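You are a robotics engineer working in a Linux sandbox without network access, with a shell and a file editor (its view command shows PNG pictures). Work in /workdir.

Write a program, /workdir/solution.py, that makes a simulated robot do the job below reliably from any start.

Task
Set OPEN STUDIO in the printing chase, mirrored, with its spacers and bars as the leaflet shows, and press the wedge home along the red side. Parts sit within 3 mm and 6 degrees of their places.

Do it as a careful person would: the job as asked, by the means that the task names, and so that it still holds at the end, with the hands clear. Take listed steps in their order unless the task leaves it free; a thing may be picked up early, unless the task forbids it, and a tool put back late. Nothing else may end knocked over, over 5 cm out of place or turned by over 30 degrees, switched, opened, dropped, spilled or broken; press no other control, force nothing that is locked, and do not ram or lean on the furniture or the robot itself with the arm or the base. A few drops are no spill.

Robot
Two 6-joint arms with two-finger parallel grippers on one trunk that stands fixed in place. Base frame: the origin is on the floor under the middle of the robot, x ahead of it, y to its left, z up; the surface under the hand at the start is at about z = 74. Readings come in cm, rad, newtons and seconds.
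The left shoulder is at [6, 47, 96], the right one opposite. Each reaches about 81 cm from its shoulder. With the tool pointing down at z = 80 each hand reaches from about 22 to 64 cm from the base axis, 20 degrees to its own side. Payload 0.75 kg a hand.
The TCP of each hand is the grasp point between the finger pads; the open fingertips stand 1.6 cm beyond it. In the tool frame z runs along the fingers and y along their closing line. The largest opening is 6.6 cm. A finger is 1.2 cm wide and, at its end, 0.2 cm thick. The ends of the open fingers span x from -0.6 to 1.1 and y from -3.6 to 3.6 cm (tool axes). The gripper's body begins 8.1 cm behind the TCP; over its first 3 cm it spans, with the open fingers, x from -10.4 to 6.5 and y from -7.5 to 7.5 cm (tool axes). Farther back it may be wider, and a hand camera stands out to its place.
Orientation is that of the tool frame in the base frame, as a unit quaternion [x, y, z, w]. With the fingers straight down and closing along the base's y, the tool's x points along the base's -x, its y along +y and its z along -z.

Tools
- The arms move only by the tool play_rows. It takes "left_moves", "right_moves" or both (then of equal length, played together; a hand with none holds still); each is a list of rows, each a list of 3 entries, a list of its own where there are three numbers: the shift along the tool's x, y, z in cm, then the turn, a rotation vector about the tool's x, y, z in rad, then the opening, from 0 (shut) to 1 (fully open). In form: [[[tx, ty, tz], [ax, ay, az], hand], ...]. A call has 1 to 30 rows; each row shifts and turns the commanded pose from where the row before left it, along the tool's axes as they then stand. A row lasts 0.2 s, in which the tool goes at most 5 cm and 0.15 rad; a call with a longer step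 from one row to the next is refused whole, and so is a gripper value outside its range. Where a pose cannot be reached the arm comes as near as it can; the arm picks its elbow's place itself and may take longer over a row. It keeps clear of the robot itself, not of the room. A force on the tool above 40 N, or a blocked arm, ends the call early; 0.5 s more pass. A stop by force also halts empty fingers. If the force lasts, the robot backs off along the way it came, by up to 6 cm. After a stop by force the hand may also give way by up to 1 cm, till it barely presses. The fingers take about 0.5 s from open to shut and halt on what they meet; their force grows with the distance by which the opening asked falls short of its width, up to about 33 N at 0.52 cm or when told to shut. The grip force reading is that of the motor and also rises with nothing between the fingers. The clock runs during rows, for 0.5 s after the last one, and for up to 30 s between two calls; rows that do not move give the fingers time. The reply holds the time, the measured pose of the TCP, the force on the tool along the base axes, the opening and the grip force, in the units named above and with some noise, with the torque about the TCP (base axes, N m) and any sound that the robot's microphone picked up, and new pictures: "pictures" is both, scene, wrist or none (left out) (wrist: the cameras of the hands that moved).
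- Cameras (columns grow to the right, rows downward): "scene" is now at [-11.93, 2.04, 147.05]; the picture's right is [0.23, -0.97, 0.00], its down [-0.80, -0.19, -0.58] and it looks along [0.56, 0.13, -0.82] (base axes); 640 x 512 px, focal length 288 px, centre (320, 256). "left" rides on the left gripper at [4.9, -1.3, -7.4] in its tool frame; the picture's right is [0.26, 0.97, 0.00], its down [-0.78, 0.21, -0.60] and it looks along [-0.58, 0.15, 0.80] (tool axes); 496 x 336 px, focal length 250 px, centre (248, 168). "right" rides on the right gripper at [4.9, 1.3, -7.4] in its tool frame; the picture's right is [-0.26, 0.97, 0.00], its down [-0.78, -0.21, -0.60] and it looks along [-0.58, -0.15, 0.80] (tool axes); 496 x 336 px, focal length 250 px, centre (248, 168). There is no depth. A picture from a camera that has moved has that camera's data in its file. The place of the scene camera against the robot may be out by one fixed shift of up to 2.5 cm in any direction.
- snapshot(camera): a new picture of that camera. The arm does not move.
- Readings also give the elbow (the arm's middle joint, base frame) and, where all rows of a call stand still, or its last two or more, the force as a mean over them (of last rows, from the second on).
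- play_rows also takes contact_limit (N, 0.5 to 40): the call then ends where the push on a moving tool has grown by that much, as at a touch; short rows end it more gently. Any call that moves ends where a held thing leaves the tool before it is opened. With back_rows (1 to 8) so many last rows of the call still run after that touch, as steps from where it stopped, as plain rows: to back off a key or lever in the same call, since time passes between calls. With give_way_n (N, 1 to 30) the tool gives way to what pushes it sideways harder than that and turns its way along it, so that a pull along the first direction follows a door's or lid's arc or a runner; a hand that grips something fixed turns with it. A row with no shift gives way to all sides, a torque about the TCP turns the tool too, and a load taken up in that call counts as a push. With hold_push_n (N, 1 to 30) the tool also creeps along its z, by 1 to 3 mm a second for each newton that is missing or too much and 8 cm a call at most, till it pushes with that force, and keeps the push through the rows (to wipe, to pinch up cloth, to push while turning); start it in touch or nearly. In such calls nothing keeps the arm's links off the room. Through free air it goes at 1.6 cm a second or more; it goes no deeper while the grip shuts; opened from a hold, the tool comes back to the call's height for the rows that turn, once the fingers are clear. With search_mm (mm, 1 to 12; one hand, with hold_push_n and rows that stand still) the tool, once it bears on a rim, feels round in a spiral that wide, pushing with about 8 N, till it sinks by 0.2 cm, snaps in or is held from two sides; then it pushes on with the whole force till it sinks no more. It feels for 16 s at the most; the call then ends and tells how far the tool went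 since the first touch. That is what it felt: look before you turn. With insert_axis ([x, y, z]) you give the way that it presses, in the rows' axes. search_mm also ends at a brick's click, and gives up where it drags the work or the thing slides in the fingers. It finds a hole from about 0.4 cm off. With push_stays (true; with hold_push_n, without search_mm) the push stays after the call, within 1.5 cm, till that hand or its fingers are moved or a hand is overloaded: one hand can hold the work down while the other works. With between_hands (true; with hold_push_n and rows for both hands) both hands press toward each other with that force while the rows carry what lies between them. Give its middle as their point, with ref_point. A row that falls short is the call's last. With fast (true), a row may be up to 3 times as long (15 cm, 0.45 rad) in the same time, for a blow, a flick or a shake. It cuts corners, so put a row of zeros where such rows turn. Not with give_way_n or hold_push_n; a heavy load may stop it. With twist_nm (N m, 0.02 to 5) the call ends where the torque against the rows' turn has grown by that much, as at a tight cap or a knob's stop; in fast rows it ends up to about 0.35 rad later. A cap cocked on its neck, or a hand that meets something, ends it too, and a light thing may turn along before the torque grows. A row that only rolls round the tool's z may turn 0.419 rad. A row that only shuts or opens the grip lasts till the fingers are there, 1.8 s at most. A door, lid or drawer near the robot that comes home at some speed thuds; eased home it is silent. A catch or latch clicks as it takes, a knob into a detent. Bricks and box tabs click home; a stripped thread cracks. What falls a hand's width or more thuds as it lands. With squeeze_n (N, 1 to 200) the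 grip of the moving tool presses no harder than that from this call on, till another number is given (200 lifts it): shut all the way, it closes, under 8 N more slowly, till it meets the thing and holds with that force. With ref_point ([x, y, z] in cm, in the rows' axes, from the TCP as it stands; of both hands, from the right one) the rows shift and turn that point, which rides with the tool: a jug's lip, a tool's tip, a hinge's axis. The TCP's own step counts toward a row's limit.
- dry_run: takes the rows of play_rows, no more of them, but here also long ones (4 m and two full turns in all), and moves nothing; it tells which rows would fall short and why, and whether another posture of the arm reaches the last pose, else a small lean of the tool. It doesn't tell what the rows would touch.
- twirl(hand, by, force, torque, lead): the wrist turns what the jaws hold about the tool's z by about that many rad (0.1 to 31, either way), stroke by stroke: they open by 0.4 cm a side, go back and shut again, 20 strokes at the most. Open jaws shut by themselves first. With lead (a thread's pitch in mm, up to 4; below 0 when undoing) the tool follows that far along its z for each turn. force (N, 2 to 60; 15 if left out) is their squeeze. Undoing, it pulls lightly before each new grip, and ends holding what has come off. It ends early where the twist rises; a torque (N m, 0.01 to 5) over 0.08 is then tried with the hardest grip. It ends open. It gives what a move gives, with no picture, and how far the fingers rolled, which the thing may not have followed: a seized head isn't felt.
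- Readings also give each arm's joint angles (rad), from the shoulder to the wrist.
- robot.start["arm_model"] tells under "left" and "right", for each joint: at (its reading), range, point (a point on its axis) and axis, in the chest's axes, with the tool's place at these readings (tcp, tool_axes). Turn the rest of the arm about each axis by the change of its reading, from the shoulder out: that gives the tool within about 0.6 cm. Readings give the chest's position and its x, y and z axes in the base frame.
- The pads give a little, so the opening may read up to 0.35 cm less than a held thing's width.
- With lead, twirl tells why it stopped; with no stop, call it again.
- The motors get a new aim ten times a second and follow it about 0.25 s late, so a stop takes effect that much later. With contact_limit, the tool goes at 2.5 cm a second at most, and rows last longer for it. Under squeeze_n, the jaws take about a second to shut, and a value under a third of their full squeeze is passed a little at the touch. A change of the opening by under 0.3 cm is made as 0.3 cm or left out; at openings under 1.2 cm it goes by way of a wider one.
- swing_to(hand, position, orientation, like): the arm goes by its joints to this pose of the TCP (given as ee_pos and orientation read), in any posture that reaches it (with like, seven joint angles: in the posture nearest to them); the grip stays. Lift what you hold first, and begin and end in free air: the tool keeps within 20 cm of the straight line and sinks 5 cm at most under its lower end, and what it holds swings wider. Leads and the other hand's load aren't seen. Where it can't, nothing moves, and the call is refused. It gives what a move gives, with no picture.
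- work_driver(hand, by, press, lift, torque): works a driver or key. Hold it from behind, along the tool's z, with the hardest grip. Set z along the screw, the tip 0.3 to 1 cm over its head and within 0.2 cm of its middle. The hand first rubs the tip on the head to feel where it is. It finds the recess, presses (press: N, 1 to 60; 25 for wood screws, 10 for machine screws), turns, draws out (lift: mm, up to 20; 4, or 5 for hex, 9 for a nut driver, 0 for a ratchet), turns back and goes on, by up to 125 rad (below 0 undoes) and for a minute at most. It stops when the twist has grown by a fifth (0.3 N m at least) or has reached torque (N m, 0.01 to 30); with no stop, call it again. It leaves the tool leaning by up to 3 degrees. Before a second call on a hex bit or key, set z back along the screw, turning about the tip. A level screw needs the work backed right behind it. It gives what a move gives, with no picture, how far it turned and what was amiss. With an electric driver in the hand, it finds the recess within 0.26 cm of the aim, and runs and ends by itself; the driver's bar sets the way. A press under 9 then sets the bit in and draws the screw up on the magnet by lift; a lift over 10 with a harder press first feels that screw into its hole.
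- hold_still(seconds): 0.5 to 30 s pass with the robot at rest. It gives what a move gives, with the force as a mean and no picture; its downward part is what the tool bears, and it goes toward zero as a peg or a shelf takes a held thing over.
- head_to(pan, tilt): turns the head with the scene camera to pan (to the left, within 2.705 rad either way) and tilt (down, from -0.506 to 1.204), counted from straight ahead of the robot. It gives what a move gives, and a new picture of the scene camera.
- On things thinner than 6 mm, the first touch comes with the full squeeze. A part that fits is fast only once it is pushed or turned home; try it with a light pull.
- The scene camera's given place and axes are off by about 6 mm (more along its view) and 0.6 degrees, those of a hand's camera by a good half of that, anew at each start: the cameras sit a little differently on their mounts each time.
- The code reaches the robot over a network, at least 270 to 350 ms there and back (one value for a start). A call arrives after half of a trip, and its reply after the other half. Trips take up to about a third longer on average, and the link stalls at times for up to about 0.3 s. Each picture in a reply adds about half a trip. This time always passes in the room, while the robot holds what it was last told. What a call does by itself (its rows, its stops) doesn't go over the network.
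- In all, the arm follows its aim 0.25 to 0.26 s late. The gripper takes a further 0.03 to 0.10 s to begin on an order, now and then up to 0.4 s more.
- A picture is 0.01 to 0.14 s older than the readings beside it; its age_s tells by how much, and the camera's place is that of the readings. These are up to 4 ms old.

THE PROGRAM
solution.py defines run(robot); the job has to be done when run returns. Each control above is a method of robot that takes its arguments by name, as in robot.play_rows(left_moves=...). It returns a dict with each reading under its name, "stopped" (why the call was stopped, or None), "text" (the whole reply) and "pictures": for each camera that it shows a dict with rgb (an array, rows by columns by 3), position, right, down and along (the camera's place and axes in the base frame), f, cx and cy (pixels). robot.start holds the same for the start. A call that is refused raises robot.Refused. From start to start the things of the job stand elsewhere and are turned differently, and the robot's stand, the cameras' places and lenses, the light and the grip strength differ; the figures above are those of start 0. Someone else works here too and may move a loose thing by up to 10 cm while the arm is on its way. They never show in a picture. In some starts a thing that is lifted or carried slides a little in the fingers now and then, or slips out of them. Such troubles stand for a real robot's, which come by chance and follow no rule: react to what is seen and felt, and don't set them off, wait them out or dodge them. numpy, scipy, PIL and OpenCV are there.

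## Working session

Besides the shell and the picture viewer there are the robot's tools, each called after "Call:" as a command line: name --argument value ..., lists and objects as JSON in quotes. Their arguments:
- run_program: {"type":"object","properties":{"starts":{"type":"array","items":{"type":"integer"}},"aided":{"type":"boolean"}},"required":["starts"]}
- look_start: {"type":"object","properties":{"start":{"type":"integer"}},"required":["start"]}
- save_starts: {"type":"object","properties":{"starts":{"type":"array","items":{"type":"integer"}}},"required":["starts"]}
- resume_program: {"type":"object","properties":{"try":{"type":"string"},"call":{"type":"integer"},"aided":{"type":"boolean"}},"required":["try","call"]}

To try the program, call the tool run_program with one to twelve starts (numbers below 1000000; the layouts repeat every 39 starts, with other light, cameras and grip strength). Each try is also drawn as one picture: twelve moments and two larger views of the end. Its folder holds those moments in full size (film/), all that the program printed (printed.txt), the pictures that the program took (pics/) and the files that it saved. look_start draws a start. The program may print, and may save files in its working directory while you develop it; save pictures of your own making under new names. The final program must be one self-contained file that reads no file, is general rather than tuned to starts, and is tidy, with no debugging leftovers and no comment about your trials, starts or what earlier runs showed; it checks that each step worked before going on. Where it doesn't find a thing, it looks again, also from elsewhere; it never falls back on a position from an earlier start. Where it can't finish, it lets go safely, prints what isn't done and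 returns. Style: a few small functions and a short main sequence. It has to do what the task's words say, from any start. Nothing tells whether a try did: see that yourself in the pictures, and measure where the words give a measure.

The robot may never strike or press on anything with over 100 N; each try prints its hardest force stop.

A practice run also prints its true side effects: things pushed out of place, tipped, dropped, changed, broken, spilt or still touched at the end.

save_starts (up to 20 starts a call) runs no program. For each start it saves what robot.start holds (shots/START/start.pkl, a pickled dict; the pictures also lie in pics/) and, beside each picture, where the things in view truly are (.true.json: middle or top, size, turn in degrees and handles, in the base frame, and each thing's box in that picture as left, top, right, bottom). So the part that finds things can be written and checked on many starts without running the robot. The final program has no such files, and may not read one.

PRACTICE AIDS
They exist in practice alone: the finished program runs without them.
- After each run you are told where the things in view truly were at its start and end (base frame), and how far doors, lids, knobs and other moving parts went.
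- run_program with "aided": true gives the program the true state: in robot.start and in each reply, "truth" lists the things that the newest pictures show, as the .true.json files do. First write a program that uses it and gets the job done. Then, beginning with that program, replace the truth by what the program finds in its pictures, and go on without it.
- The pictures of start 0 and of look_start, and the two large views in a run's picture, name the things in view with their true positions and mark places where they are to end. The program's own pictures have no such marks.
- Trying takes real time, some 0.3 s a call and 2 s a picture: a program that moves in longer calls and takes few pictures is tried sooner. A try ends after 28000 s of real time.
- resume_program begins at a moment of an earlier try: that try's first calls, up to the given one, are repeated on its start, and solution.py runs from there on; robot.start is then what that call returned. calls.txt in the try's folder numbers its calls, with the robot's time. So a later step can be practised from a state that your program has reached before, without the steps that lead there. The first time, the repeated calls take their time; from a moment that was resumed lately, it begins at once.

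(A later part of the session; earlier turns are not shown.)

```bash
cd /workdir && ls && wc -l src/*.py && cat build.py && cat resume.py
```

```text
an1.py
an10.py
an11.py
an12.py
an13.py
an14.py
an15.py
an16.py
an2.py
an20.py
an21.py
an22.py
an23.py
an24.py
an25.py
an3.py
an30.py
an31.py
an32.py
an33.py
an34.py
an35.py
an36.py
an37.py
an38.py
an39.py
an4.py
an40.py
an41.py
an42.py
an43.py
an44.py
an45.py
an46.py
an47.py
an48.py
an49.py
an5.py
an50.py
an51.py
an52.py
an53.py
an54.py
an6.py
an7.py
an8.py
an9.py
build.py
calls.py
camerr.py
e10.py
e11.py
e12.py
e13.py
e2.py
e3.py
e4.py
e5.py
e6.py
e7.py
e8.py
e9.py
e_old.py
e_tmp.py
ed.py
finds.pkl
finger.pkl
finger2.pkl
kin0.py
loads.pkl
mkreplay.py
mont.py
montage.py
o1.txt
o2.txt
off.py
pics
replay.py
res.py
resume.py
runs
shots
show.py
solution.py
src
start0
tab.py
v
vis0.py
xlib.py
    90 src/dev.py
   136 src/p1_geom.py
   181 src/p2_shapes.py
   357 src/p3_vision.py
   352 src/p4_world.py
   339 src/p5_hand.py
   107 src/p6_survey.py
   245 src/p7_plan.py
   486 src/p8_work.py
  2293 total
"""python3 build.py final | python3 build.py dev [experiment.py]  -> solution.py"""
import sys,glob,re
def source(): return ''.join(open(f).read() for f in sorted(glob.glob('/workdir/src/p*.py')))
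if __name__=='__main__':
    s=source()
    if sys.argv[1]=='final':
        s=''.join(l for l in s.splitlines(True) if not re.match(r'\s*(note|checkpoint)\(',l))
    else:
        s+='\n\n'+(open(sys.argv[2]).read() if len(sys.argv)>2 else '')+'\n\n'+open('/workdir/src/dev.py').read()
    compile(s,'solution.py','exec');open('/workdir/solution.py','w').write(s);print(len(s.splitlines()),'lines')
"""python3 resume.py RUN | python3 resume.py RUN@CALL [RUN@CALL ...] [experiment.py] : dev solution that goes on from checkpoints"""
import sys,pickle,base64,zlib,subprocess
args=sys.argv[1:]
if '@' not in args[0]: print(sorted(pickle.load(open(f'/workdir/runs/{args[0]}/checks.pkl','rb'))));sys.exit()
body=open(args.pop()).read() if args[-1].endswith('.py') else 'def go_on(robot,world): _whole(robot,world)\n'
blobs=[]
for a in args:
    run,call=a.split('@');call=int(call)
    K=pickle.load(open(f'/workdir/runs/{run}/checks.pkl','rb'));r=pickle.load(open(f'/workdir/runs/{run}/rec.pkl','rb'))[call][2]
    blobs.append((list(r['left_joint angles'])+list(r['right_joint angles']),base64.b64encode(zlib.compress(K[call])).decode()))
open('/tmp/exp.py','w').write(f'''import base64,zlib
_whole=run
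_BLOBS={blobs!r}
def run(robot):
    q=np.r_[robot.start['left_joint angles'],robot.start['right_joint angles']]
    go_on(robot,restore(robot,zlib.decompress(base64.b64decode(min(_BLOBS,key=lambda b:norm(q-b[0]))[1]))))
'''+body)
subprocess.run(['python3','/workdir/build.py','dev','/tmp/exp.py'])
```

```bash
cd /workdir && cat src/p8_work.py
```

```text
# ---------------------------------------------------------------- picking up and putting down

PRESS = 0.25                                        # how far a part is sent beyond what it is to touch
FINGER_ROOM = dict(bar=1.25, I=0.75, wedge=0.15)    # how far short of its slot a part is let go


def pick(move, thing, squeeze=200):
    """Look at a thing from just over its grip, then take it."""
    hand, world = move.hand, move.hand.world
    hand.opening = OPENING
    for _ in range(2):
        planned = thing.pose
        hand.travel(approach(thing.pose, move.grip, [HOVER])[0])
        hand.see()
        if thing.seen < world.count or thing not in world.things:
            thing.misses = max(thing.misses, 1)
            raise Trouble(f"the {thing.kind} is not where it was")
        change = twist_between(planned, thing.pose)
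        if norm(change[3:]) > 0.4 or not hand.reaches(thing.pose @ move.grip):
            raise Trouble(f"the {thing.kind} lies otherwise than it seemed")
        if norm(change[:3]) < 1:
            break
    tightness, hand.opening = way_in(hand, thing, move.grip, move.width)
    if tightness >= NEVER:
        raise Trouble(f"no room for the fingers beside the {thing.kind}")
    hover, *way = approach(thing.pose, move.grip, (HOVER, 1.5, 0))
    try:
        for pose in way:
            hand.settle(pose, 0.12)
        hand.take(thing, move.width, squeeze)
    except Trouble:
        thing.cramped = thing.fallen and world.in_chase(thing)
        hand.line(hover)
        raise


def check_load(hand):
    """Take a picture and make sure that the thing is still in the fingers."""
    picture = hand.see()
    if abs(hand.width - hand.held_width) > 0.4 or hand.held.seen < hand.world.count:
        raise Trouble(f"the {hand.held.kind} does not sit in the fingers as it should")
    return picture


def check_foot(hand, picture):
    """Make sure which side of a wedge is its narrow foot; that shows best while it is held by one end."""
    reversed_grasp, hand.held.detail = hand.grasp @ turn(X, np.pi), np.inf
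    note("!foot", hand.fit_load(picture, hand.grasp).score, hand.fit_load(picture, reversed_grasp).score)
    if hand.fit_load(picture, reversed_grasp).score > hand.fit_load(picture, hand.grasp).score + 0.03:
        hand.grasp = reversed_grasp
        raise Trouble("the wedge has its foot on the other side")


def withdraw(hand):
    """Rise from what the fingers have let go or pushed, and look at it."""
    hand.rise(HOVER)
    hand.opening = OPENING
    hand.rise(2.5)
    return hand.see()


def put_down(hand, target):
    """Carry the held thing to a pose on the table, let go and look at it."""
    thing, planned = hand.held, hand.grasp
    hand.travel(shift(HOVER * Z) @ target @ inv(planned))
    hand.see()
    pose = target @ inv(hand.grasp)
    if not (hand.reaches(pose) and hand.clearance(pose[None], hand_balls(OPENING))[0] > 0):
        pose = target @ inv(planned)
        pose[2, 3] += TABLE + 0.1 + thing.shape.height(pose @ hand.grasp) - (pose @ hand.grasp)[2, 3]
    hand.line(shift(0.6 * Z) @ pose)
    hand.line(pose, learn=False)
    hand.release(1.0)
    withdraw(hand)


def stow(hand):
    """Put the held thing down on the nearest free place, the way up that suits the grip."""
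    thing = hand.held
    level = levelled(DOWN @ hand.grasp)
    spots = free_spots(hand.world, thing, shift(-level[:3, 3]) @ level)
    spots[:, 2, 3] += 0.1
    poses = spots @ inv(hand.grasp)
    costs = reach_cost(hand, poses) + 0.05 * norm(spots[:, :3, 3] - thing.position, axis=1)
    for k in np.argsort(costs)[:(costs < NEVER).sum()]:
        if hand.clearance(poses[k][None], hand_balls(round(hand.held_width + 1.2, 1)))[0] > 0.1:
            return put_down(hand, spots[k])
    raise Trouble(f"no free place for the {thing.kind}")


def restage(world, thing):
    """Move a thing to where it is easier to take to its seat."""
    world.focus = thing
    move = plan_staging(world, thing, work_place(world) @ dict(layout())[thing.kind])
    note("!stage", thing, thing.pose, move.hand, move.cost, move.target)
    if move.cost >= NEVER or thing.cramped:
        return drag(world, thing)
    move.hand.make_way()
    pick(move, thing)
    move.hand.rise(HOVER)
    put_down(move.hand, move.target)
    thing.staged = True


def gauge(world, spacer):
    """Feel how wide a spacer is, for it looks the same when it lies on its side."""
    grips, widths, costs = grip_choices(spacer.kind, spacer.pose)
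    move = cheapest(world, spacer, (grips, widths, costs + NEVER * (widths > 2)), lambda *_: (0, None))
    if move.cost > 4:
        return restage(world, spacer)
    move.hand.make_way()
    pick(move, spacer, squeeze=10)
    note("!gauge", spacer, move.hand.width, move.width)
    if (move.hand.width > 1.71) != (move.width > 1.75):
        spacer.pose = spacer.pose @ turn(Y, np.pi / 2)
    move.hand.release(1)
    move.hand.rise(HOVER)
    spacer.gauged = True


def hand_over(world, wedge, seat):
    """Pass a lying wedge to the other hand, which takes it by its top; gives that hand's move to the seat."""
    move = plan_handover(world, wedge, seat)
    note("!handover", wedge.pose, move.hand, move.cost, move.grip, move.target)
    if move.cost >= NEVER:
        restage(world, wedge)
        raise Trouble("the wedge lay too awkwardly to be passed on")
    giver = move.hand
    giver.make_way()
    pick(move, wedge)
    giver.rise(HOVER)
    giver.travel(move.target @ inv(giver.grasp))
    check_foot(giver, check_load(giver))
    wedge.held = False
    world.reset(wedge, wedge.pose, TUMBLED * (1.5, 1.5, 2, 0.5, 0.5, 0.5))
    move = plan_seating(world, wedge, seat)
    note("!taking", wedge.pose, move.hand, move.cost, move.grip)
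    if move.cost >= NEVER:
        raise Trouble("the other hand cannot take the wedge")
    move.hand.out = True
    pick(move, wedge)
    giver.release(1.5)
    giver.rise(4, -giver.pose[:3, 2])
    giver.park()
    return move


def recover(world):
    """Get the hands free and empty, should a step have gone wrong."""
    for hand in world.hands:
        if hand.held and hand.width < hand.held_width - 0.4:
            thing = hand.held
            note("!dropped", thing, thing.pose)
            hand.release(1)
            thing.misses, thing.gauged = 1, False
        if hand.out and hand.pose[2, 3] < TABLE + 5:
            hand.rise(HOVER)
    for hand in world.hands:
        if hand.held:
            hand.make_way()
            stow(hand)


def persist(aim, tries, step, world, *arguments):
    """Repeat a step till it tells that its aim is met."""
    cause, count = "too many steps", None
    for _ in range(tries):
        try:
            recover(world)
            if count == world.count and world.focus:    # the last try saw nothing new, so look from another side
                look(world, world.focus.position, 12 + 1.5 * world.focus.shape.radius, RANDOM.normal(-0.1, 0.3, 3) + Z)
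            count = world.count
            if step(world, *arguments):
                return
        except Trouble as trouble:
            note("!trouble", trouble)
            cause = trouble
    raise Trouble(f"could not {aim} ({cause})")


# ---------------------------------------------------------------- pushing with the fingertips

def reach_in(world, path, opening, **manner):
    """Start the fingertips on a path in the chase's frame; gives the hand and its poses from the third on."""
    cost, hand, poses = plan_push(world, np.array(path), opening, **manner)
    if cost > NEVER / 2:
        raise Trouble("no hand reaches there")
    hand.make_way()
    hand.opening = OPENING
    hand.travel(world.chase.pose @ poses[0])
    hand.see()
    if world.chase.seen < world.count - 1:
        see_chase(world)
        raise Trouble("the chase was out of sight")
    poses = world.chase.pose @ poses
    hand.set_opening(opening)
    hand.settle(poses[1])
    return hand, poses[2:]


def see_chase(world):
    """Look at the chase where it should be, or else search for it."""
    place = world.chase.position
    hand, picture = look(world, place, 22)
    if not (picture and world.shown("chase")):
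        find_chase(world, hand or world.hands[0], place)


def in_the_way(world, goal):
    """The loose parts that the chase would run into on its way to a goal."""
    way = twist_between(world.chase.pose, goal)
    lane = Solids([(SHAPES["chase"], nudged(world.chase.pose, way * share)) for share in (0.5, 1)])
    return [thing for thing in world.loose() if lane.distance(apply(thing.pose, thing.shape.corners)).min() < 1.5]


def slide(hand, end, goal, down=0):
    """Move the chase to a goal with a hand that has to go to a pose for that, and ease off."""
    hand.shove(end, down)
    hand.world.slide_chase(shift((hand.pose[:3, 3] - end[:3, 3]) * (1, 1, 0)) @ goal, 0.7)
    hand.ease(0 * Z)


def draw_chase(world):
    """Take the empty chase by its red wall and draw it to the work place; True once it is there."""
    see_chase(world)
    goal, wall = work_place(world), shift(0, -INNER[1] - 0.6, FLOOR + 0.35)
    note("!chase", world.chase.pose, goal)
    if norm(twist_between(world.chase.pose, goal) * (1, 0.4, 0, 0, 0, 10)) < 1.4:
        return True
    if obstacles := in_the_way(world, goal):
        return restage(world, obstacles[0])
    path = [shift(5 * Z) @ wall, shift(1.5 * Z) @ wall, wall, inv(world.chase.pose) @ goal @ wall]
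    hand, (grip, end) = reach_in(world, path, 3.4, steady=True)
    hand.settle(grip, 0.2)
    hand.set_opening(0, squeeze_n=200)
    if hand.width > 0.7:
        slide(hand, end, goal)
    hand.set_opening(3.4)
    hand.rise(5)
    return False


def push_chase(world):
    """Push the chase back to where it stood, with two fingertips on its red wall; True once it is there."""
    see_chase(world)
    goal, wall = shift(-0.5 * X) @ world.home, shift(0, -INNER[1] - 1.9, 0.6 - RIM)
    note("!chase", world.chase.pose, goal)
    if world.chase.position[0] > goal[0, 3] - 1.5:
        return True
    if obstacles := in_the_way(world, goal):
        return restage(world, obstacles[0])
    before, there = wall @ shift(-0.9 * Y), inv(world.chase.pose) @ goal @ wall
    path = [shift(5 * Z) @ before, shift(1.6 * Z) @ before, before, there, there @ shift(2 * Y)]
    hand, (down, end, _) = reach_in(world, path, OPENING, facing=turn(Z, np.pi / 2) @ turn(Y, -0.39))
    hand.line(down)
    slide(hand, end, goal, down=4)
    hand.rise(0.9, 0.5 * Z - X)
    hand.rise(5)
    return False


def drag(world, thing):
    """Press the shut fingertips on a thing that cannot be gripped, and slide it to where it has more room."""
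    way, top = roomier_place(world, thing), thing.position + thing.shape.height(thing.pose) * Z
    stations = top + np.outer((4, 1, 0), Z)
    path = shift(apply(inv(world.chase.pose), np.r_[stations, [top + way * (1 + 0.3 / norm(way))]]))
    facing = min((turn(Z, angle) for angle in rad([0, 90, 45, 135])),
                 key=lambda facing: plan_push(world, path, 0, facing, True, thing)[0])
    note("!drag", thing, thing.pose, way)
    hand, poses = reach_in(world, path, 0, facing=facing, steady=True, touched=thing)
    touch, end = shift(-0.4 * Z) @ poses
    hand.line(touch, stride=0.4, learn=False)
    hand.shove(end, down=2)
    hand.ease(0 * Z)
    thing.cramped = False
    world.reset(thing, shift(way) @ thing.pose, TUMBLED * (2, 2, 0.5, 0.5, 0.5, 1.5))
    withdraw(hand)


def misfit(world, thing, slot):
    """Shift and turn of a part from its slot, in the chase's frame."""
    twists = [twist_between(slot, inv(world.chase.pose) @ pose) for pose in thing.pose @ thing.shape.alike]
    return min(twists, key=lambda twist: norm(twist[3:]))


def sits(world, thing, slot):
    """Whether a part is on the chase's floor and near enough to its slot to be pushed home."""
    limits = dict(bar=(0.45, 2.0, 0.3, 0.3, 0.04, 0.12), wedge=(0.45, 0.6, 0.9, 0.3, 0.05, 0.05),
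                  I=(1.2, 1.15, 0.35, 0.2, 0.25, 0.3))
    near = np.abs(misfit(world, thing, slot)) < limits.get(thing.kind, (1.2, 0.8, 0.35, 0.2, 0.25, 0.3))
    return near.all() and thing.misses < 2


def check_part(hand, thing):
    """Rise from a part in the chase, and see from there and from the red side how it lies."""
    first = withdraw(hand)
    _, second = look(hand.world, thing.position, 11 + 1.3 * thing.shape.radius, (-0.8, 0, 1), [hand, hand.other])
    hand.world.examine(thing, first, second or first)


def push_bar(world, bar, slot):
    """Push a bar up against its row with the back of one finger, nearer to the end that lags."""
    off = misfit(world, bar, slot)
    x, home = -np.clip(100 * off[5], -3, 3), slot[1, 3] - bar.shape.half[1]
    start = home + off[1] + x * off[5] - 0.75
    stations = (start, 5), (start, 1.45), (start + 1.1, 1.35), (start + 0.6, 0.8), (home - 0.1, 0.85), (home - 1, 1)
    hand, poses = reach_in(world, shift([(x, y - 2, FLOOR + z) for y, z in stations]), 4.0)
    for pose in poses:
        hand.line(pose, stride=0.4, learn=False)
    world.slide_chase(world.chase.pose, 0.2)
    world.lodge(bar, slot @ shift(0, -0.1, 0))
    withdraw(hand)
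    note("!pushed", bar, misfit(world, bar, slot), bar.seen == world.count, true_misfit(bar.kind, slot))


def press_wedge(world, wedge, slot):
    """Press straight down on the wedge with the shut fingertips, harder and harder, till it snaps home."""
    off = misfit(world, wedge, slot)
    top = (RANDOM.uniform(-3, 3) * wedge.pressed, off[1], wedge.shape.half[2] + max(off[2], 0))
    hand, (touch,) = reach_in(world, slot @ shift(top + np.outer((4, 0.7, 0), Z)), 0, lean_cost=1)
    hand.line(touch, learn=False)
    wedge.pressed = True
    for force in range(6, 40, 4):
        pressed = hand.bear(touch, -force * Z)
        note("!press", force, inv(world.chase.pose) @ hand.pose @ inv(FROM_TIPS), hand.reply[hand.name + "_wrist_force"])
        if world.snapped or not pressed or norm((hand.pose - touch)[:3, 3] * (1, 0.5, 0.6)) > 0.5:
            break
    hand.ease(0 * Z)
    world.lodge(wedge, slot @ shift(0, -0.15, 0.05))
    check_part(hand, wedge)
    note("!pressed", misfit(world, wedge, slot), wedge.seen == world.count, true_misfit("wedge", slot))


# ---------------------------------------------------------------- setting the parts

def seat_of(kind, slot):
    """Where in the chase a part is let go."""
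    return slot @ shift(0, -FINGER_ROOM.get(kind, 0), 0)


def way_to_seat(world, hand, seat, lift):
    """Poses in the chase's frame that bring the held part down beside its seat, then up against its neighbours."""
    half, (x, y, _) = hand.held.shape.half, seat[:3, 3]
    if half[0] > 4:         # a long part goes in one end first
        end = shift(half[0] * hand.side, 0, -half[2])
        tilted, side = seat @ end @ turn(Y, 0.09 * hand.side) @ inv(end), hand.side * X
        return [shift(-0.3 * side + 2.7 * Z) @ tilted, shift(-0.3 * side + 0.5 * Z) @ tilted,
                shift((0.15 + PRESS) * side + 0.5 * Z) @ tilted, shift(0.2 * side + lift * Z) @ seat]
    outlines = [apply(inv(world.chase.pose) @ other.pose, other.shape.corners) for other in world.things if other.placed]
    edge = min([corners[:, 0].min() for corners in outlines if abs(corners[:, 1].mean() - y) < 1.2], default=INNER[0])
    left = np.clip(edge - half[0] - x, -1.5, 0) - 0.42
    steps = [(left, -0.45, 2.7), (left, -0.45, lift + 0.1), (PRESS, PRESS, lift)]
    if x - half[0] < 1 - INNER[0]:      # the last of a row meets its neighbour while still over the rim
        steps[1:] = (left, -0.45, 1.65), (PRESS, -0.45, 1.55), (PRESS, -0.45, lift), (0, -0.1, lift)
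    elif half[0] < 0.7:                 # a narrow letter would tip if it fell, so it is stood on the floor
        steps = [(left, -0.1, 2.7), (left, -0.1, 0.4), (0.15, 0, 0.25), (PRESS, 0, -PRESS)]
    return list(shift(steps) @ seat)


def line_up(world, move, seat, turned):
    """Hover over a seat and see how the held part sits in the fingers; gives the hand's poses from there on."""
    hand, thing = move.hand, move.hand.held
    for attempt in range(3):
        hover = world.chase.pose @ way_to_seat(world, hand, seat, 0)[0] @ turned @ inv(hand.grasp)
        if attempt and norm(twist_between(hand.pose, hover) * (1, 1, 1, 8, 8, 8)) < 0.8:
            break
        hand.make_way()
        hand.travel(hover)
        check_load(hand)
        if not (attempt or world.shown("chase")):
            see_chase(world)
    to_hand = turned @ inv(hand.grasp)
    lift = lift_needed(hand, thing, world.chase.pose @ seat @ to_hand, move.width)
    poses = world.chase.pose @ np.array(way_to_seat(world, hand, seat, min(lift, 1))) @ to_hand
    if lift >= NEVER or not hand.reaches(poses).all():
        raise Trouble(f"the {thing.kind} cannot be set with this grip")
    return poses


def seat_part(world, move, seat):
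    """Take the held part to its seat, pack it against its neighbours and let go."""
    hand, thing = move.hand, move.hand.held
    poses = line_up(world, move, seat, inv(world.chase.pose @ seat) @ move.target)
    for pose in poses[:2]:
        hand.settle(pose)
    for pose in poses[2:]:
        hand.line(pose, stride=0.4, learn=False)
        note("pushed", inv(world.chase.pose) @ thing.pose, hand.reply[hand.name + "_wrist_force"])
    push = (poses[-1] - poses[-2])[:3, 3] * (1, 1, 0)
    hand.ease(-0.16 * push / norm(push) - 0.06 * Z)
    note("eased", inv(world.chase.pose) @ thing.pose, hand.reply[hand.name + "_wrist_force"])
    hand.release(0.5)
    world.slide_chase(world.chase.pose, 0.1)
    world.lodge(thing, seat @ shift(-0.1 * (thing.shape.radius < 4), -0.05, 0.05))
    check_part(hand, thing)


def fetch(world, kind, slot):
    """Take one step toward having a part of this kind in its slot."""
    seat = seat_of(kind, slot)
    loose = [thing for thing in world.all(kind) if not thing.placed]
    if not any(thing.sure for thing in loose):
        return search(world, [kind], loose[0].position if loose else world.home[:3, 3])
    strays = [thing for thing in world.loose() if thing.sure and world.in_chase(thing)]
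    if strays and (len(strays) > 1 or strays[0].kind != kind):
        return restage(world, max(strays, key=lambda thing: thing.position @ (0, 1, 9)))
    moves = [(plan_seating(world, thing, world.chase.pose @ seat), thing) for thing in strays or loose if thing.sure]
    move, thing = min(moves, key=lambda pair: pair[0].cost)
    if kind == "spacer" and not thing.gauged:
        return gauge(world, thing)
    if kind == "wedge" and not thing.upright:
        move = hand_over(world, thing, world.chase.pose @ seat)
    elif move.cost > (NEVER - 1 if thing.staged else 6):
        return restage(world, thing)
    else:
        move.hand.make_way()
        pick(move, thing)
        move.hand.rise(HOVER)
    world.snapped = False
    seat_part(world, move, seat)
    note("!set", thing, move.hand, move.cost, misfit(world, thing, slot), thing.seen == world.count, true_misfit(kind, slot))
    return world.forme.append(thing)


def check_row(world):
    """Count a part that does not sit in the row being set as loose again, and those after it too."""
    first = max([number + 1 for number, thing in enumerate(world.forme[:-1]) if thing.kind == "bar"], default=0)
    for number, (thing, (_, slot)) in enumerate(zip(world.forme, layout())):
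        note("!earlier" if not sits(world, thing, slot) else "", thing, thing.misses, misfit(world, thing, slot))
        if number >= first and not sits(world, thing, slot):
            for later in world.forme[number:]:
                later.placed = later.gauged = False
            del world.forme[number:]
            return


def set_part(world, number):
    """Work on a part of the forme; True once it sits in its slot, a bar against its row, the wedge home."""
    checkpoint(world)
    if world.snapped and len(world.forme) == len(layout()):
        return True
    check_row(world)
    if len(world.forme) <= number:
        return fetch(world, *layout()[len(world.forme)])
    thing, (kind, slot) = world.forme[number], layout()[number]
    if kind == "bar" and misfit(world, thing, slot)[1] < -0.33:
        return push_bar(world, thing, slot)
    return press_wedge(world, thing, slot) if kind == "wedge" else True


def withdraw_arms(world):
    """Put down whatever is still held and move both hands clear of the work."""
    recover(world)
    for hand in sorted(world.hands, key=lambda hand: not hand.out):
        hand.park()
    return True


def fill_chase(world):
    if world.home is None:
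        persist("find the things", 3, survey, world)
        persist("draw the chase nearer", 12, draw_chase, world)
    for number, (kind, _) in list(enumerate(layout()))[max(len(world.forme) - 1, 0):]:
        persist(f"set the {kind}, part {number + 1} of {len(layout())}", 24, set_part, world, number)


def return_chase(world):
    if world.home is not None:
        persist("push the chase back", 8, push_chase, world)
    if len(world.forme) == len(layout()):
        persist("keep the wedge home", 6, set_part, world, len(layout()) - 1)


def clear_hands(world):
    persist("move the hands clear", 3, withdraw_arms, world)


def run(robot, world=None):
    world = world or World(robot)
    for work in (fill_chase, return_chase, clear_hands):
        try:
            work(world)
        except (Trouble, robot.Refused) as trouble:
            print(f"Not done: {trouble}.")
```

```bash
cd /workdir && cat src/p5_hand.py
```

```text
# ---------------------------------------------------------------- a hand: soft joints, a camera and a gripper

BIAS = rad([0, 0.53, 0, 0, 0, 0])                       # command less reading of each joint at rest
SAG = rad([0, 1.5, 0.87, 0.83, 0.6, 0])                 # how that grows with the joint's load
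FRICTION = rad([0.25, 0.25, 0.48, 0.15, 0.14, 0.35])    # and how much more it is in the way that the joint moved
LOAD_FRICTION = rad([0, 0.53, 0, 0, 0, 0])
STIFFNESS = np.array([68, 110, 150, 60, 130, 20]) * 100  # N cm a rad
ROBOT_BODY = Shape((1, 1, 1), "dark", boxes=[((-30, -70, 0), (18.5, 70, 84.7)), ((-9, 35, 0), (13.5, 59, 103)),
                                             ((-9, -59, 0), (13.5, -35, 103))])


class Hand:
    def __init__(self, robot, world, name):
        self.robot, self.world, self.name, self.side = robot, world, name, SIDES[name]
        self.cells = slice(0, 28) if name == "left" else slice(28, 56)
        self.read(robot.start)
        self.bias, self.last_view, self.opening = BIAS, self.q, OPENING
        self.command = self.q + self.lag(self.q, 0)
        self.mounts, self.wood = [], None
        self.mount = (shift(4.85, 1.285 * self.side, -7.385) @ turn(Z, rad(-165.18 * self.side))
                      @ turn(Y, rad(36.63)) @ turn(Z, -np.pi / 2))
        self.nominal_mount = self.mount
        self.held = self.grasp = None       # the thing in the fingers and its pose in the hand's frame
        self.held_width, self.out = 0, True     # out: not parked
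        self.oriented = False               # whether its camera has seen the chase

    def read(self, reply):
        self.q, self.width = np.delete(reply[self.name + "_joint angles"], 2), reply[self.name + "_width"]
        self.reply = reply
        for sound in re.findall("snap|click|pop", reply.get("heard", "")):
            self.world.snapped = sound != "pop"
        note("!heard" if "heard" in reply else "", reply.get("heard"))

    # The true pose differs from the read one by joint offsets, sag, and twists at the base and the tool.

    def error_frames(self):
        errors = self.world.errors[self.cells]
        base = nudged(shift(shoulder(self.side)), errors[10:16]) @ shift(-shoulder(self.side))
        return base, nudged(np.eye(4), errors[16:22] + errors[22:])

    def loads(self, q):
        frames = joint_frames(self.side, q)
        moments = [np.cross(frames[j][..., :3, :3] @ joint_axes(self.side)[j],
                            frames[-1][..., :3, 3] - frames[j][..., :3, 3])[..., 2] for j in range(1, 5)]
        return np.stack(moments, -1) / 50

    def joint_errors(self, q):
        errors = self.world.errors[self.cells]
        return errors[:6] + (self.loads(q) * errors[6:10]) @ np.eye(6)[1:5]

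    def pose_at(self, q):
        base, tool = self.error_frames()
        return base @ forward(self.side, q + self.joint_errors(q)) @ tool

    def joints_for(self, pose):
        base, tool = self.error_frames()
        q = inverse(self.side, inv(base) @ pose @ inv(tool))
        return q - self.joint_errors(q - self.joint_errors(q))

    def error_slopes(self):
        pose, joints = self.pose, jacobian(self.side, self.q + self.joint_errors(self.q))
        axes = np.kron(np.eye(2), pose[:3, :3])
        return np.c_[joints, joints[:, 1:5] * self.loads(self.q), lever(pose[:3, 3] - shoulder(self.side)), axes, axes]

    @property
    def pose(self):
        return self.pose_at(self.q)

    @property
    def other(self):
        return self.world.hands[self.name == "left"]

    def reaches(self, poses):
        return within_range(self.joints_for(poses))

    # Moving

    def lag(self, q, ways):
        """How far the joints stay behind their command when they come to q in the given ways (+1 or -1)."""
        loads = self.loads(q) @ np.eye(6)[1:5]
        return self.bias + loads * SAG + ways * (FRICTION + np.abs(loads) * LOAD_FRICTION)

    def play(self, commands, **options):
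        """Send joint commands as rows of tool steps; False if the robot ended the call early."""
        stations = [self.command]
        for command in commands:
            stations += list(np.linspace(stations[-1], command, int(np.abs(command - stations[-1]).sum() / 0.135) + 2)[1:])
        stations = np.array(stations)
        poses = forward(self.side, stations)
        steps = [twist_between(np.eye(4), inv(a) @ b) for a, b in zip(poses, poses[1:])]
        rows = [[step[:3].tolist(), step[3:].tolist(), self.opening / OPENING] for step in steps]
        for first in range(0, len(rows), 30):
            self.read(self.robot.play_rows(**{self.name + "_moves": rows[first:first + 30]}, **options))
            if self.held:
                self.held.pose = self.pose @ self.grasp
            unreached = re.search(r"out of reach.*?row (\d+)", self.reply["text"])
            if unreached or self.reply["stopped"]:
                note("!cut short", self.reply["stopped"], [(k, v) for k, v in self.reply.items() if "reach" in k])
                self.command = self.q if self.reply["stopped"] else stations[first + int(unreached[1]) - 1]
                return False
        self.command = commands[-1]
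        return True

    def drive(self, path, learn=True, friction=1):
        """Take the joints through a path, commanding ahead by their lag and learning from the miss."""
        ways = np.sign(np.round(np.diff(np.vstack([self.q, path]), axis=0), 6))
        leads = self.lag(path, ways * friction)
        commands = np.vstack([self.q + leads[0], path + leads])
        gap = int(np.abs(commands[0] - self.command).sum() / 0.07) + 1
        if not self.play(np.vstack([np.linspace(self.command, commands[0], gap + 1)[1:], commands[1:]])):
            raise Trouble(f"the {self.name} arm was stopped: {self.reply['stopped'] or 'out of reach'}")
        if learn:
            self.bias = self.bias + 0.25 * np.clip(path[-1] - self.q, -0.012, 0.012) * np.abs(ways[-1])

    def line(self, target, stride=0.7, learn=True):
        """Move the hand straight to a nearby pose."""
        start = self.pose
        twist = twist_between(start, target)
        count = int(max(norm(twist[:3]) / stride, norm(twist[3:]) / 0.05)) + 1
        path = self.joints_for(nudged(start, np.linspace(0, 1, count + 1)[1:, None] * twist))
        if not within_range(path, 0.04 + np.abs(self.q - np.clip(self.q, JOINT_MIN, JOINT_MAX))).all():
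            raise Trouble(f"the {self.name} arm cannot reach along its way")
        self.drive(path, learn)

    def settle(self, target, tolerance=0.1):
        """Go to a pose, then trim it with as few joints as will do, since each one that moves adds scatter."""
        scale, error, friction = np.array([1, 1, 1, 5, 5, 5]), np.zeros(6), 1
        self.line(target)
        for _ in range(5):
            before, error = error, twist_between(self.pose, target) * scale
            friction *= 0.5 if error @ before < 0 else 1        # an overshoot shows that there is less
            if norm(error[:3]) > 1.1 or (norm(error[:3]) < tolerance and norm(error[3:]) < 2 * tolerance):
                break
            slopes = self.error_slopes()[:, :6] * scale[:, None] * grid(*[(0, 1)] * 6)[1:, None]
            steps = np.linalg.pinv(slopes) @ error
            costs = norm((slopes @ steps[..., None])[..., 0] - error, axis=1) ** 2 + (slopes ** 2).sum((1, 2)) * 4e-6
            self.drive(self.q + steps[costs.argmin()][None], friction=friction)
        note("settled", norm(self.pose[:3, 3] - target[:3, 3]))
        if norm(self.pose[:3, 3] - target[:3, 3]) > 0.35:
            raise Trouble(f"the {self.name} hand has met something")

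    def bear(self, pose, force, friction=0):
        """Command a pose and, beyond it, what the joints give when the tool exerts a force (N) there."""
        q = self.joints_for(pose)
        command = q + self.lag(q, friction * np.sign(q - self.q)) + force @ jacobian(self.side, q)[:3] / STIFFNESS
        return self.play(np.linspace(self.command, command, 5)[1:])

    def shove(self, target, down=0):
        """Go on level to a pose in steps, with as much force as the friction needs and a given force downward."""
        start, way, force = self.pose, twist_between(self.pose, target), np.zeros(3)
        for share in (*np.linspace(0, 1, int(norm(way[:3]) / 1.5) + 2)[1:], 1, 1, 1, 1):
            goal = nudged(start, way * share)
            moved = self.bear(goal, force - down * Z, 0.7)
            miss = (goal - self.pose)[:3, 3] * (1, 1, 0)
            force = np.clip(force + 2.5 * miss, -24, 24)
            note("shove", force, (goal - self.pose)[:3, 3], self.reply[self.name + "_wrist_force"])
            if not moved or norm(miss) > 3.5 or (share == 1 and norm(miss) < 0.5):
                break

    def ease(self, offset):
        """Take the force off what the hand presses on, by a step too short to carry anything away."""
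        self.drive(self.joints_for(shift(offset) @ self.pose)[None], learn=False)

    def set_opening(self, opening, **options):
        before, self.opening = self.opening, float(np.clip(opening, 0, OPENING))
        if self.opening != before:
            self.play(np.array([self.command] * 2), **options)

    def rise(self, height, way=Z):
        """Back off by up to this much, as far as the arm reaches."""
        for target in shift(np.outer(np.linspace(height, 0.5, 4), way)) @ self.pose:
            if within_range(self.joints_for(target), 0.03):
                return self.line(target, stride=1.2, learn=False)

    # Holding

    def take(self, thing, width, squeeze=200):
        """Shut the fingers on a thing, which lines itself up between them."""
        opening, tips = self.opening, shift(TIP_MIDDLE, 0, TIP)
        self.set_opening(0, squeeze_n=squeeze)
        note("take", thing, width, self.width, inv(self.pose) @ thing.pose)
        if not -0.55 < self.width - width < 0.3:
            self.set_opening(opening)
            thing.misses += 1
            raise Trouble(f"the fingers missed the {thing.kind}")
        grasp = inv(self.pose) @ thing.pose
        across = grasp[:3, np.abs(grasp[1, :3]).argmax()]
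        self.grasp = tips @ turn(np.cross(across * np.sign(across[1]), Y)) @ inv(tips) @ grasp
        self.grasp[1, 3] = 0
        self.held, self.held_width, thing.held, thing.placed = thing, self.width, True, False

    def release(self, more):
        """Open the fingers by so much more than the held thing's width."""
        thing, self.held = self.held, None
        self.set_opening(self.held_width + 0.2 + more)
        thing.held = self.other.held is thing
        if not thing.held:
            pose = levelled(thing.pose)
            pose[2, 3] = self.world.ground(thing.position) + thing.shape.height(pose)
            self.world.reset(thing, pose, TUMBLED * 0.6)

    def fit_load(self, picture, grasp, deviations=(0.1, 0.04, 0.08, 0.015, 0.01, 0.02)):
        """The likeliest pose of the held thing, if it may have moved by so much about the fingertips."""
        pose, arm = self.pose @ grasp, grasp[:3, 3] - (TIP_MIDDLE, 0, TIP)
        root = np.kron(np.eye(2), self.pose[:3, :3]) @ lever(arm) * deviations
        starts = nudged(pose, grid(np.linspace(-1.5, 1.5, 7), (0,), (0,), (0,), (-1.5, 0, 1.5), (0,)) @ root.T)
        matches = [fit(picture, self.held.shape, pose, root @ root.T, search=start is None, start=start)
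                   for start in (None, *starts)]
        moves = [norm(inv(root) @ twist_between(pose, match.pose)) for match in matches]
        return matches[np.argmax([match.score - 0.004 * move ** 2 for match, move in zip(matches, moves)])]

    def inspect_load(self, picture):
        """Measure how the held thing sits in the fingers; False if it does not show there."""
        match = self.fit_load(picture, self.grasp)
        if match.score < 0.8:
            slipped = self.fit_load(picture, self.grasp, (0.45, 0.04, 0.45, 0.05, 0.15, 0.03))
            match = slipped if slipped.score > match.score + 0.15 * (match.score > 0.68) else match
        note("load", self.held, match, twist_between(self.grasp, inv(self.pose) @ match.pose))
        if match.score > 0.68:
            self.grasp, self.held.pose = inv(self.pose) @ match.pose, match.pose
        return match.score > 0.68

    # Keeping clear

    def balls(self, width, load=None):
        """The hand's balls, with points on the edges of a load (shape, pose in the hand)."""
        if load is None:
            return hand_balls(width)
        shape, grasp = load
        points = grid(*[np.linspace(-half, half, int(half * 1.6) + 2) for half in shape.half])
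        return np.vstack([hand_balls(width), np.c_[apply(grasp, points), np.zeros(len(points))]])

    def clearance(self, poses, balls, without=()):
        """Least gap to the things, the table and the robot at each of the poses; the body counts as wider."""
        points = apply(poses, balls[:, :3])
        low, high = points.min((0, 1)) - 6, points.max((0, 1)) + 6
        near = [(shape, pose) for shape, pose in self.world.placed(self.held, *without)
                if ((pose[:3, 3] + shape.radius > low) & (pose[:3, 3] - shape.radius < high)).all()]
        if self.other.held and self.other.held not in without:
            near.append((HAND, self.other.pose))
        gaps = Solids(near + [(ROBOT_BODY, UPRIGHT)]).distance(points.reshape(-1, 3)).reshape(points.shape[:2])
        return (np.minimum(gaps, points[..., 2] - TABLE) - balls[:, 3] - 0.3 * (balls[:, 3] > 0)).min(1)

    def joint_path(self, stations, stride):
        path = []
        for a, b in zip(stations, stations[1:]):
            travel = norm(np.diff(forward(self.side, np.linspace(a, b, 5))[:, :3, 3], axis=0), axis=1).max() * 4
            path += list(np.linspace(a, b, int(max(travel / stride, np.abs(b - a).sum() / 0.13)) + 2)[1:])

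    def travel(self, target):
        """Go to a pose by a way that is clear, staying as low as the things on the table allow."""
        balls = self.balls(round(max(self.width, self.opening), 1), self.held and (self.held.shape, self.grasp))
        ends, goal = np.array([self.pose, target]), self.joints_for(target)
        margins = np.minimum(self.clearance(ends, balls) - 0.15, 1.0)
        detours = grid((0, -4, -9, -15), (0, -6, 6), (0, 1.5, 3.5, 7, 12))
        for detour in sorted(detours, key=lambda detour: norm(detour * (1.5, 1.6, 1))):
            stations = [self.q, *self.joints_for(shift(detour) @ ends)[:2 * detour.any()], goal]
            if not within_range(np.array(stations[1:]), 0.04).all():
                continue
            path = self.joint_path(stations, 2.2 if self.held else 3.2)
            poses = self.pose_at(path)
            needed = np.minimum(margins + 0.25 * norm(poses[:, None, :3, 3] - ends[:, :3, 3], axis=2), 1).min(1)
            if (self.clearance(poses, balls) > needed).all():
                return self.fly(path)
        raise NoWay(f"the {self.name} arm finds no clear way")

    def fly(self, path):
        """Drive through free air, where a wide miss means that the robot's command is not what it is taken for."""
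        bias = self.bias
        self.drive(path)
        if norm(self.pose[:3, 3] - self.pose_at(path[-1])[:3, 3]) > 0.9:
            note("!resync", self.q - path[-1])
            self.command, self.bias = self.command + self.q - path[-1], bias
            self.drive(self.joint_path([self.q, path[-1]], 1))

    def park(self):
        if self.out:
            self.travel(shift(29, -41 * self.side, 98) @ DOWN)
            self.out = False

    def make_way(self):
        """Get the other hand out of this one's way."""
        self.other.park()
        self.out = True

    # Seeing

    def calibrate(self, data):
        """Find where the camera sits from the open fingertips in its picture, and the table's colour."""
        picture, about_eye = Picture(data, self.nominal_mount), lever(-self.nominal_mount[:3, 3])
        spread = about_eye @ np.diag([0.3, 0.3, 0.45, 0.003, 0.003, 0.003]) ** 2 @ about_eye.T
        match = fit(picture, FINGERTIPS, UPRIGHT, spread)
        if match.score > 0.8:
            self.mounts.append(twist_between(self.nominal_mount, inv(match.pose) @ self.nominal_mount))
            self.mount = nudged(self.nominal_mount, np.median(self.mounts, 0))
        if self.wood is None:
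            red, green, blue = np.moveaxis(picture.log, -1, 0)
            warm = (red - blue > 0.3) & (red - green < 0.45) & (red > np.median(red))
            self.wood = np.median(picture.log[warm], 0) if warm.mean() > 0.05 else None

    def see(self):
        """Take a picture and bring the known things up to date with it."""
        self.read(self.robot.play_rows(**{self.name + "_moves": [[[0, 0, 0], [0, 0, 0], self.opening / OPENING]]},
                                       pictures="wrist"))
        data = self.reply["pictures"][self.name]
        return self.study(data)

    def study(self, data):
        if self.width > OPENING - 0.1 and len(self.mounts) < 3:
            self.calibrate(data)
        self.world.drift(self, norm(self.q - self.last_view))
        self.last_view, picture = self.q, Picture(data, self.pose @ self.mount)
        picture.mask_fingers(self.pose, self.width)
        picture.sort_colours(np.log([200, 160, 110]) if self.wood is None else self.wood)
        self.world.count += 1
        if self.held and self.inspect_load(picture):
            self.held.seen = self.world.count
        self.world.observe(self, picture)
        return picture

    def aim(self, point, distance, bearing):
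        """A clear pose from which the camera sees a point, as nearly from the given direction as it can."""
        outward = np.cross(point - shoulder(self.side), Z)
        outward /= norm(outward)
        yaw, lean, roll = rad(grid(range(0, 360, 20), (-15, 0, 15, 30, 45), (-20, 0, 20))).T
        poses = turn(outward, lean) @ turn(np.cross(outward, Z), roll) @ turn(Z, yaw) @ DOWN
        sights = (poses @ self.mount)[:, :3, :3] @ (0, -0.22, 0.975)
        poses[:, :3, 3] = point - distance * sights - apply(poses, self.mount[:3, 3])
        joints, balls, solids = self.joints_for(poses), hand_balls(OPENING), Solids(
            [(thing.shape, thing.pose) for thing in self.world.all("leaflet")])
        costs = norm(sights + bearing / norm(bearing), axis=1) + 0.08 * norm(joints - self.q, axis=1)
        for k in np.argsort(costs):
            if (within_range(joints[k]) and self.clearance(poses[k][None], balls)[0] > 2
                    and not solids.hide(point - distance * sights[k], point[None])[0]):
                return poses[k]
        return None
```

```bash
cd /workdir && python3 build.py dev && cat res.py && cat src/dev.py
```

```text
2297 lines
"""res.py PREFIX : judge runs from the last truth (aided) and summarise the log"""
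import sys,glob,re,collections
for d in sorted(glob.glob(f'/workdir/runs/{sys.argv[1]}_*'),key=lambda d:int(d.split('start')[-1])):
    L=open(d+'/log.txt').read().splitlines()
    c=collections.Counter(re.sub(r'^ *\d+ ','',l)[:70] if 'trouble' in l else l.split()[1] for l in L if re.search(r'!(trouble|dropped|cut|earlier|resync|drag|stage|handover|foot)',l))
    print(d.split('/')[-1],dict(c))
# ---- development harness
import pickle, time, traceback
np.set_printoptions(precision=2,suppress=True,linewidth=200)
LOG=[];DEV={'call':0,'truth':[],'world':None}
def fmt(a):
    if isinstance(a,Thing): return f'{a.kind}#{a.slot}'
    if isinstance(a,Hand): return a.name
    if isinstance(a,Match): return f'[s{a.score:.2f} n{a.count} {fmt(a.pose)}]'
    if isinstance(a,np.ndarray) and a.shape==(4,4): return f'({a[0,3]:.2f},{a[1,3]:.2f},{a[2,3]:.2f} y{np.degrees(heading(a)):.1f} t{np.degrees(np.arccos(np.clip(a[2,2],-1,1))):.1f})'
    if isinstance(a,(float,np.floating)): return f'{a:.2f}'
    return str(a)
def note(*a):
    if a[0]=='': return
    LOG.append(f"{DEV['call']:4d} "+' '.join(fmt(x) for x in a))
    if a[0] in ('!trouble','!dropped','!cut short','!earlier','!resync') and sum(l[4:]==LOG[-1][4:] for l in LOG)<2: print(LOG[-1][:110])
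def kind_of(t):
    n=t['name']
    if n.startswith('letter'): return n.split()[1].upper()
    if n=='furniture board': return 'bar board' if t['size'][0]<20 else 'letter board'
    return {'printing chase':'chase','metal spacer':'spacer','spacing bar':'bar','locking wedge':'wedge','forme leaflet':'leaflet'}.get(n,n)
class Recorder:
    def __init__(s,robot): s.robot,s.start,s.Refused,s.calls=robot,robot.start,robot.Refused,[];s.keep('start',{},robot.start)
    def keep(s,name,kw,r):
        c={k:v for k,v in r.items() if k!='pictures'};c['pictures']={n:{k:v for k,v in p.items() if k!='rgb'} for n,p in (r.get('pictures') or {}).items()}
        s.calls.append((name,kw,c));DEV['call']=len(s.calls)-1
        if r.get('pictures') and r.get('truth'): DEV['truth']=r['truth']
    def __getattr__(s,name):
        def f(**kw):
            r=getattr(s.robot,name)(**kw);s.keep(name,kw,r);return r
        return f
_run=globals().get('run')
def run(robot):
    rec=Recorder(robot);t=time.time()
    try: _run(rec)
    except Exception: print(traceback.format_exc()[-1200:])
    finally:
        print(f'calls {len(rec.calls)} pics {sum(bool(c[2]["pictures"]) for c in rec.calls)} real {time.time()-t:.0f}s cpu {time.process_time():.0f}s clock {rec.calls[-1][2]["clock"]:.0f}')
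        open('log.txt','w').write('\n'.join(LOG)+'\n');pickle.dump(rec.calls,open('rec.pkl','wb'));pickle.dump(SNAPS,open('snaps.pkl','wb'));pickle.dump(CHECKS,open('checks.pkl','wb'))
def all_truth(calls):
    T={}
    for c in calls:
        for t in c[2].get('truth') or []: T[(t['name'],tuple(t['centre']))]=t
    return list(T.values())
def compare(world,truth):
    """rigid-align estimates with truth"""
    pairs=[]
    for th in world.things:
        c=[t for t in truth if kind_of(t)==th.kind]
        if c: pairs.append((th,min(c,key=lambda t:norm(np.array(t['centre'])-th.position))))
    A=np.array([th.position for th,t in pairs if th.kind!='leaflet']);B=np.array([t['centre'] for th,t in pairs if th.kind!='leaflet'])
    w=np.ones(len(A))
    for _ in range(4):
        a,b=np.average(A,0,w),np.average(B,0,w);H=((A-a)[:,:2]*w[:,None]).T@(B-b)[:,:2];ang=np.arctan2(H[0,1]-H[1,0],H[0,0]+H[1,1])
        M=shift(b[0],b[1],0)@turn(Z,ang)@shift(-a[0],-a[1],0);w=1/(1+(norm(apply(M,A)-B,axis=1)/.3)**2)
    out=[]
    for th,t in pairs:
        P=M@th.pose;e=P[:3,3]-t['centre'];per=180 if len(th.shape.alike)>1 else 360
        dy=(np.degrees(heading(P))-t['yaw']+per/2)%per-per/2;tilt=np.degrees(np.arccos(np.clip(P[2,2],-1,1)));tilt=min(tilt,180-tilt) if th.kind in('spacer','bar') else tilt
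        dt=tilt-t['tilt'];dt=(dt+45)%90-45 if th.kind=='bar' else dt
        out.append((th,e,dy,dt))
    return M,out,[kind_of(t) for t in truth if not any(t is u for _,u in pairs)]
def compare_now(world,calls):
    truth=all_truth(calls)
    if not truth: return
    M,out,missing=compare(world,truth);print(fmt(M),'missing',missing,[k for k in FLAT_KINDS+('A','R') if not world.all(k)],'rms',np.round(np.sqrt(np.median([e**2 for _,e,_,_ in out],0)),2))
    for th,e,dy,dt in out:
        if norm(e)>.8 or (th.kind!='spacer' and (abs(dy)>6 or abs(dt)>8)) or th.misses: print('   ',fmt(th),np.round(e,2),f'{dy:.1f} {dt:.1f} flat{th.flat:d} m{th.misses} s{th.sightings} d{th.detail:.1f} r{th.rating:.2f}')
def true_misfit(kind,slot):
    T=DEV['truth'];c=[t for t in T if kind_of(t)=='chase'];P=[t for t in T if kind_of(t)==kind]
    if c: DEV['chase']=c[0]
    if not P or 'chase' not in DEV: return 'n/a'
    c=DEV['chase'];C=shift(*c['centre'])@turn(Z,rad(c['yaw']));t=min(P,key=lambda t:norm(apply(C,slot[:3,3])-t['centre']))
    d=apply(inv(C),t['centre'])-slot[:3,3]
    return f"true({d[0]:.1f},{d[1]:.1f},{d[2]:.1f} y{(t['yaw']-c['yaw']+90)%180-90:.0f} t{t['tilt']}) ch{c['centre'][:2]}{c['yaw']:.0f}"
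SNAPS=[];CHECKS={}
def checkpoint(world):
    CHECKS[DEV['call']]=pickle.dumps(([dict(t.__dict__) for t in world.things],{k:[t.slot for t in v] if k=='forme' else v for k,v in world.__dict__.items() if k not in('things','hands','focus')},[{k:v for k,v in h.__dict__.items() if k not in('world','held','robot','reply')} for h in world.hands]))
def restore(robot,blob):
    T,W,H=pickle.loads(blob);w=World(robot);w.__dict__.update(W)
    for d in T: t=Thing(d['kind'],d['pose'],d['slot']);t.__dict__.update(d);w.things.append(t)
    w.forme=[[t for t in w.things if t.slot==k][0] for k in w.forme]
    for h,d in zip(w.hands,H): h.__dict__.update(d);h.robot=robot;h.read(robot.start)
    return w
_study=Hand.study
def study(s,data):
    before=[(t.kind,t.slot,t.pose.copy(),t.held,t.placed) for t in s.world.things];g=s.grasp if s.held else None;hp=s.pose
    p=_study(s,data)
    SNAPS.append(dict(call=DEV['call'],hand=s.name,hand_before=hp,hand_pose=s.pose,mount=s.mount,width=s.width,wood=s.wood,before=before,grasp_before=g,grasp=s.grasp if s.held else None,things=[(t.kind,t.slot,t.pose.copy(),t.held,t.placed) for t in s.world.things]))
    return p
Hand.study=study
```

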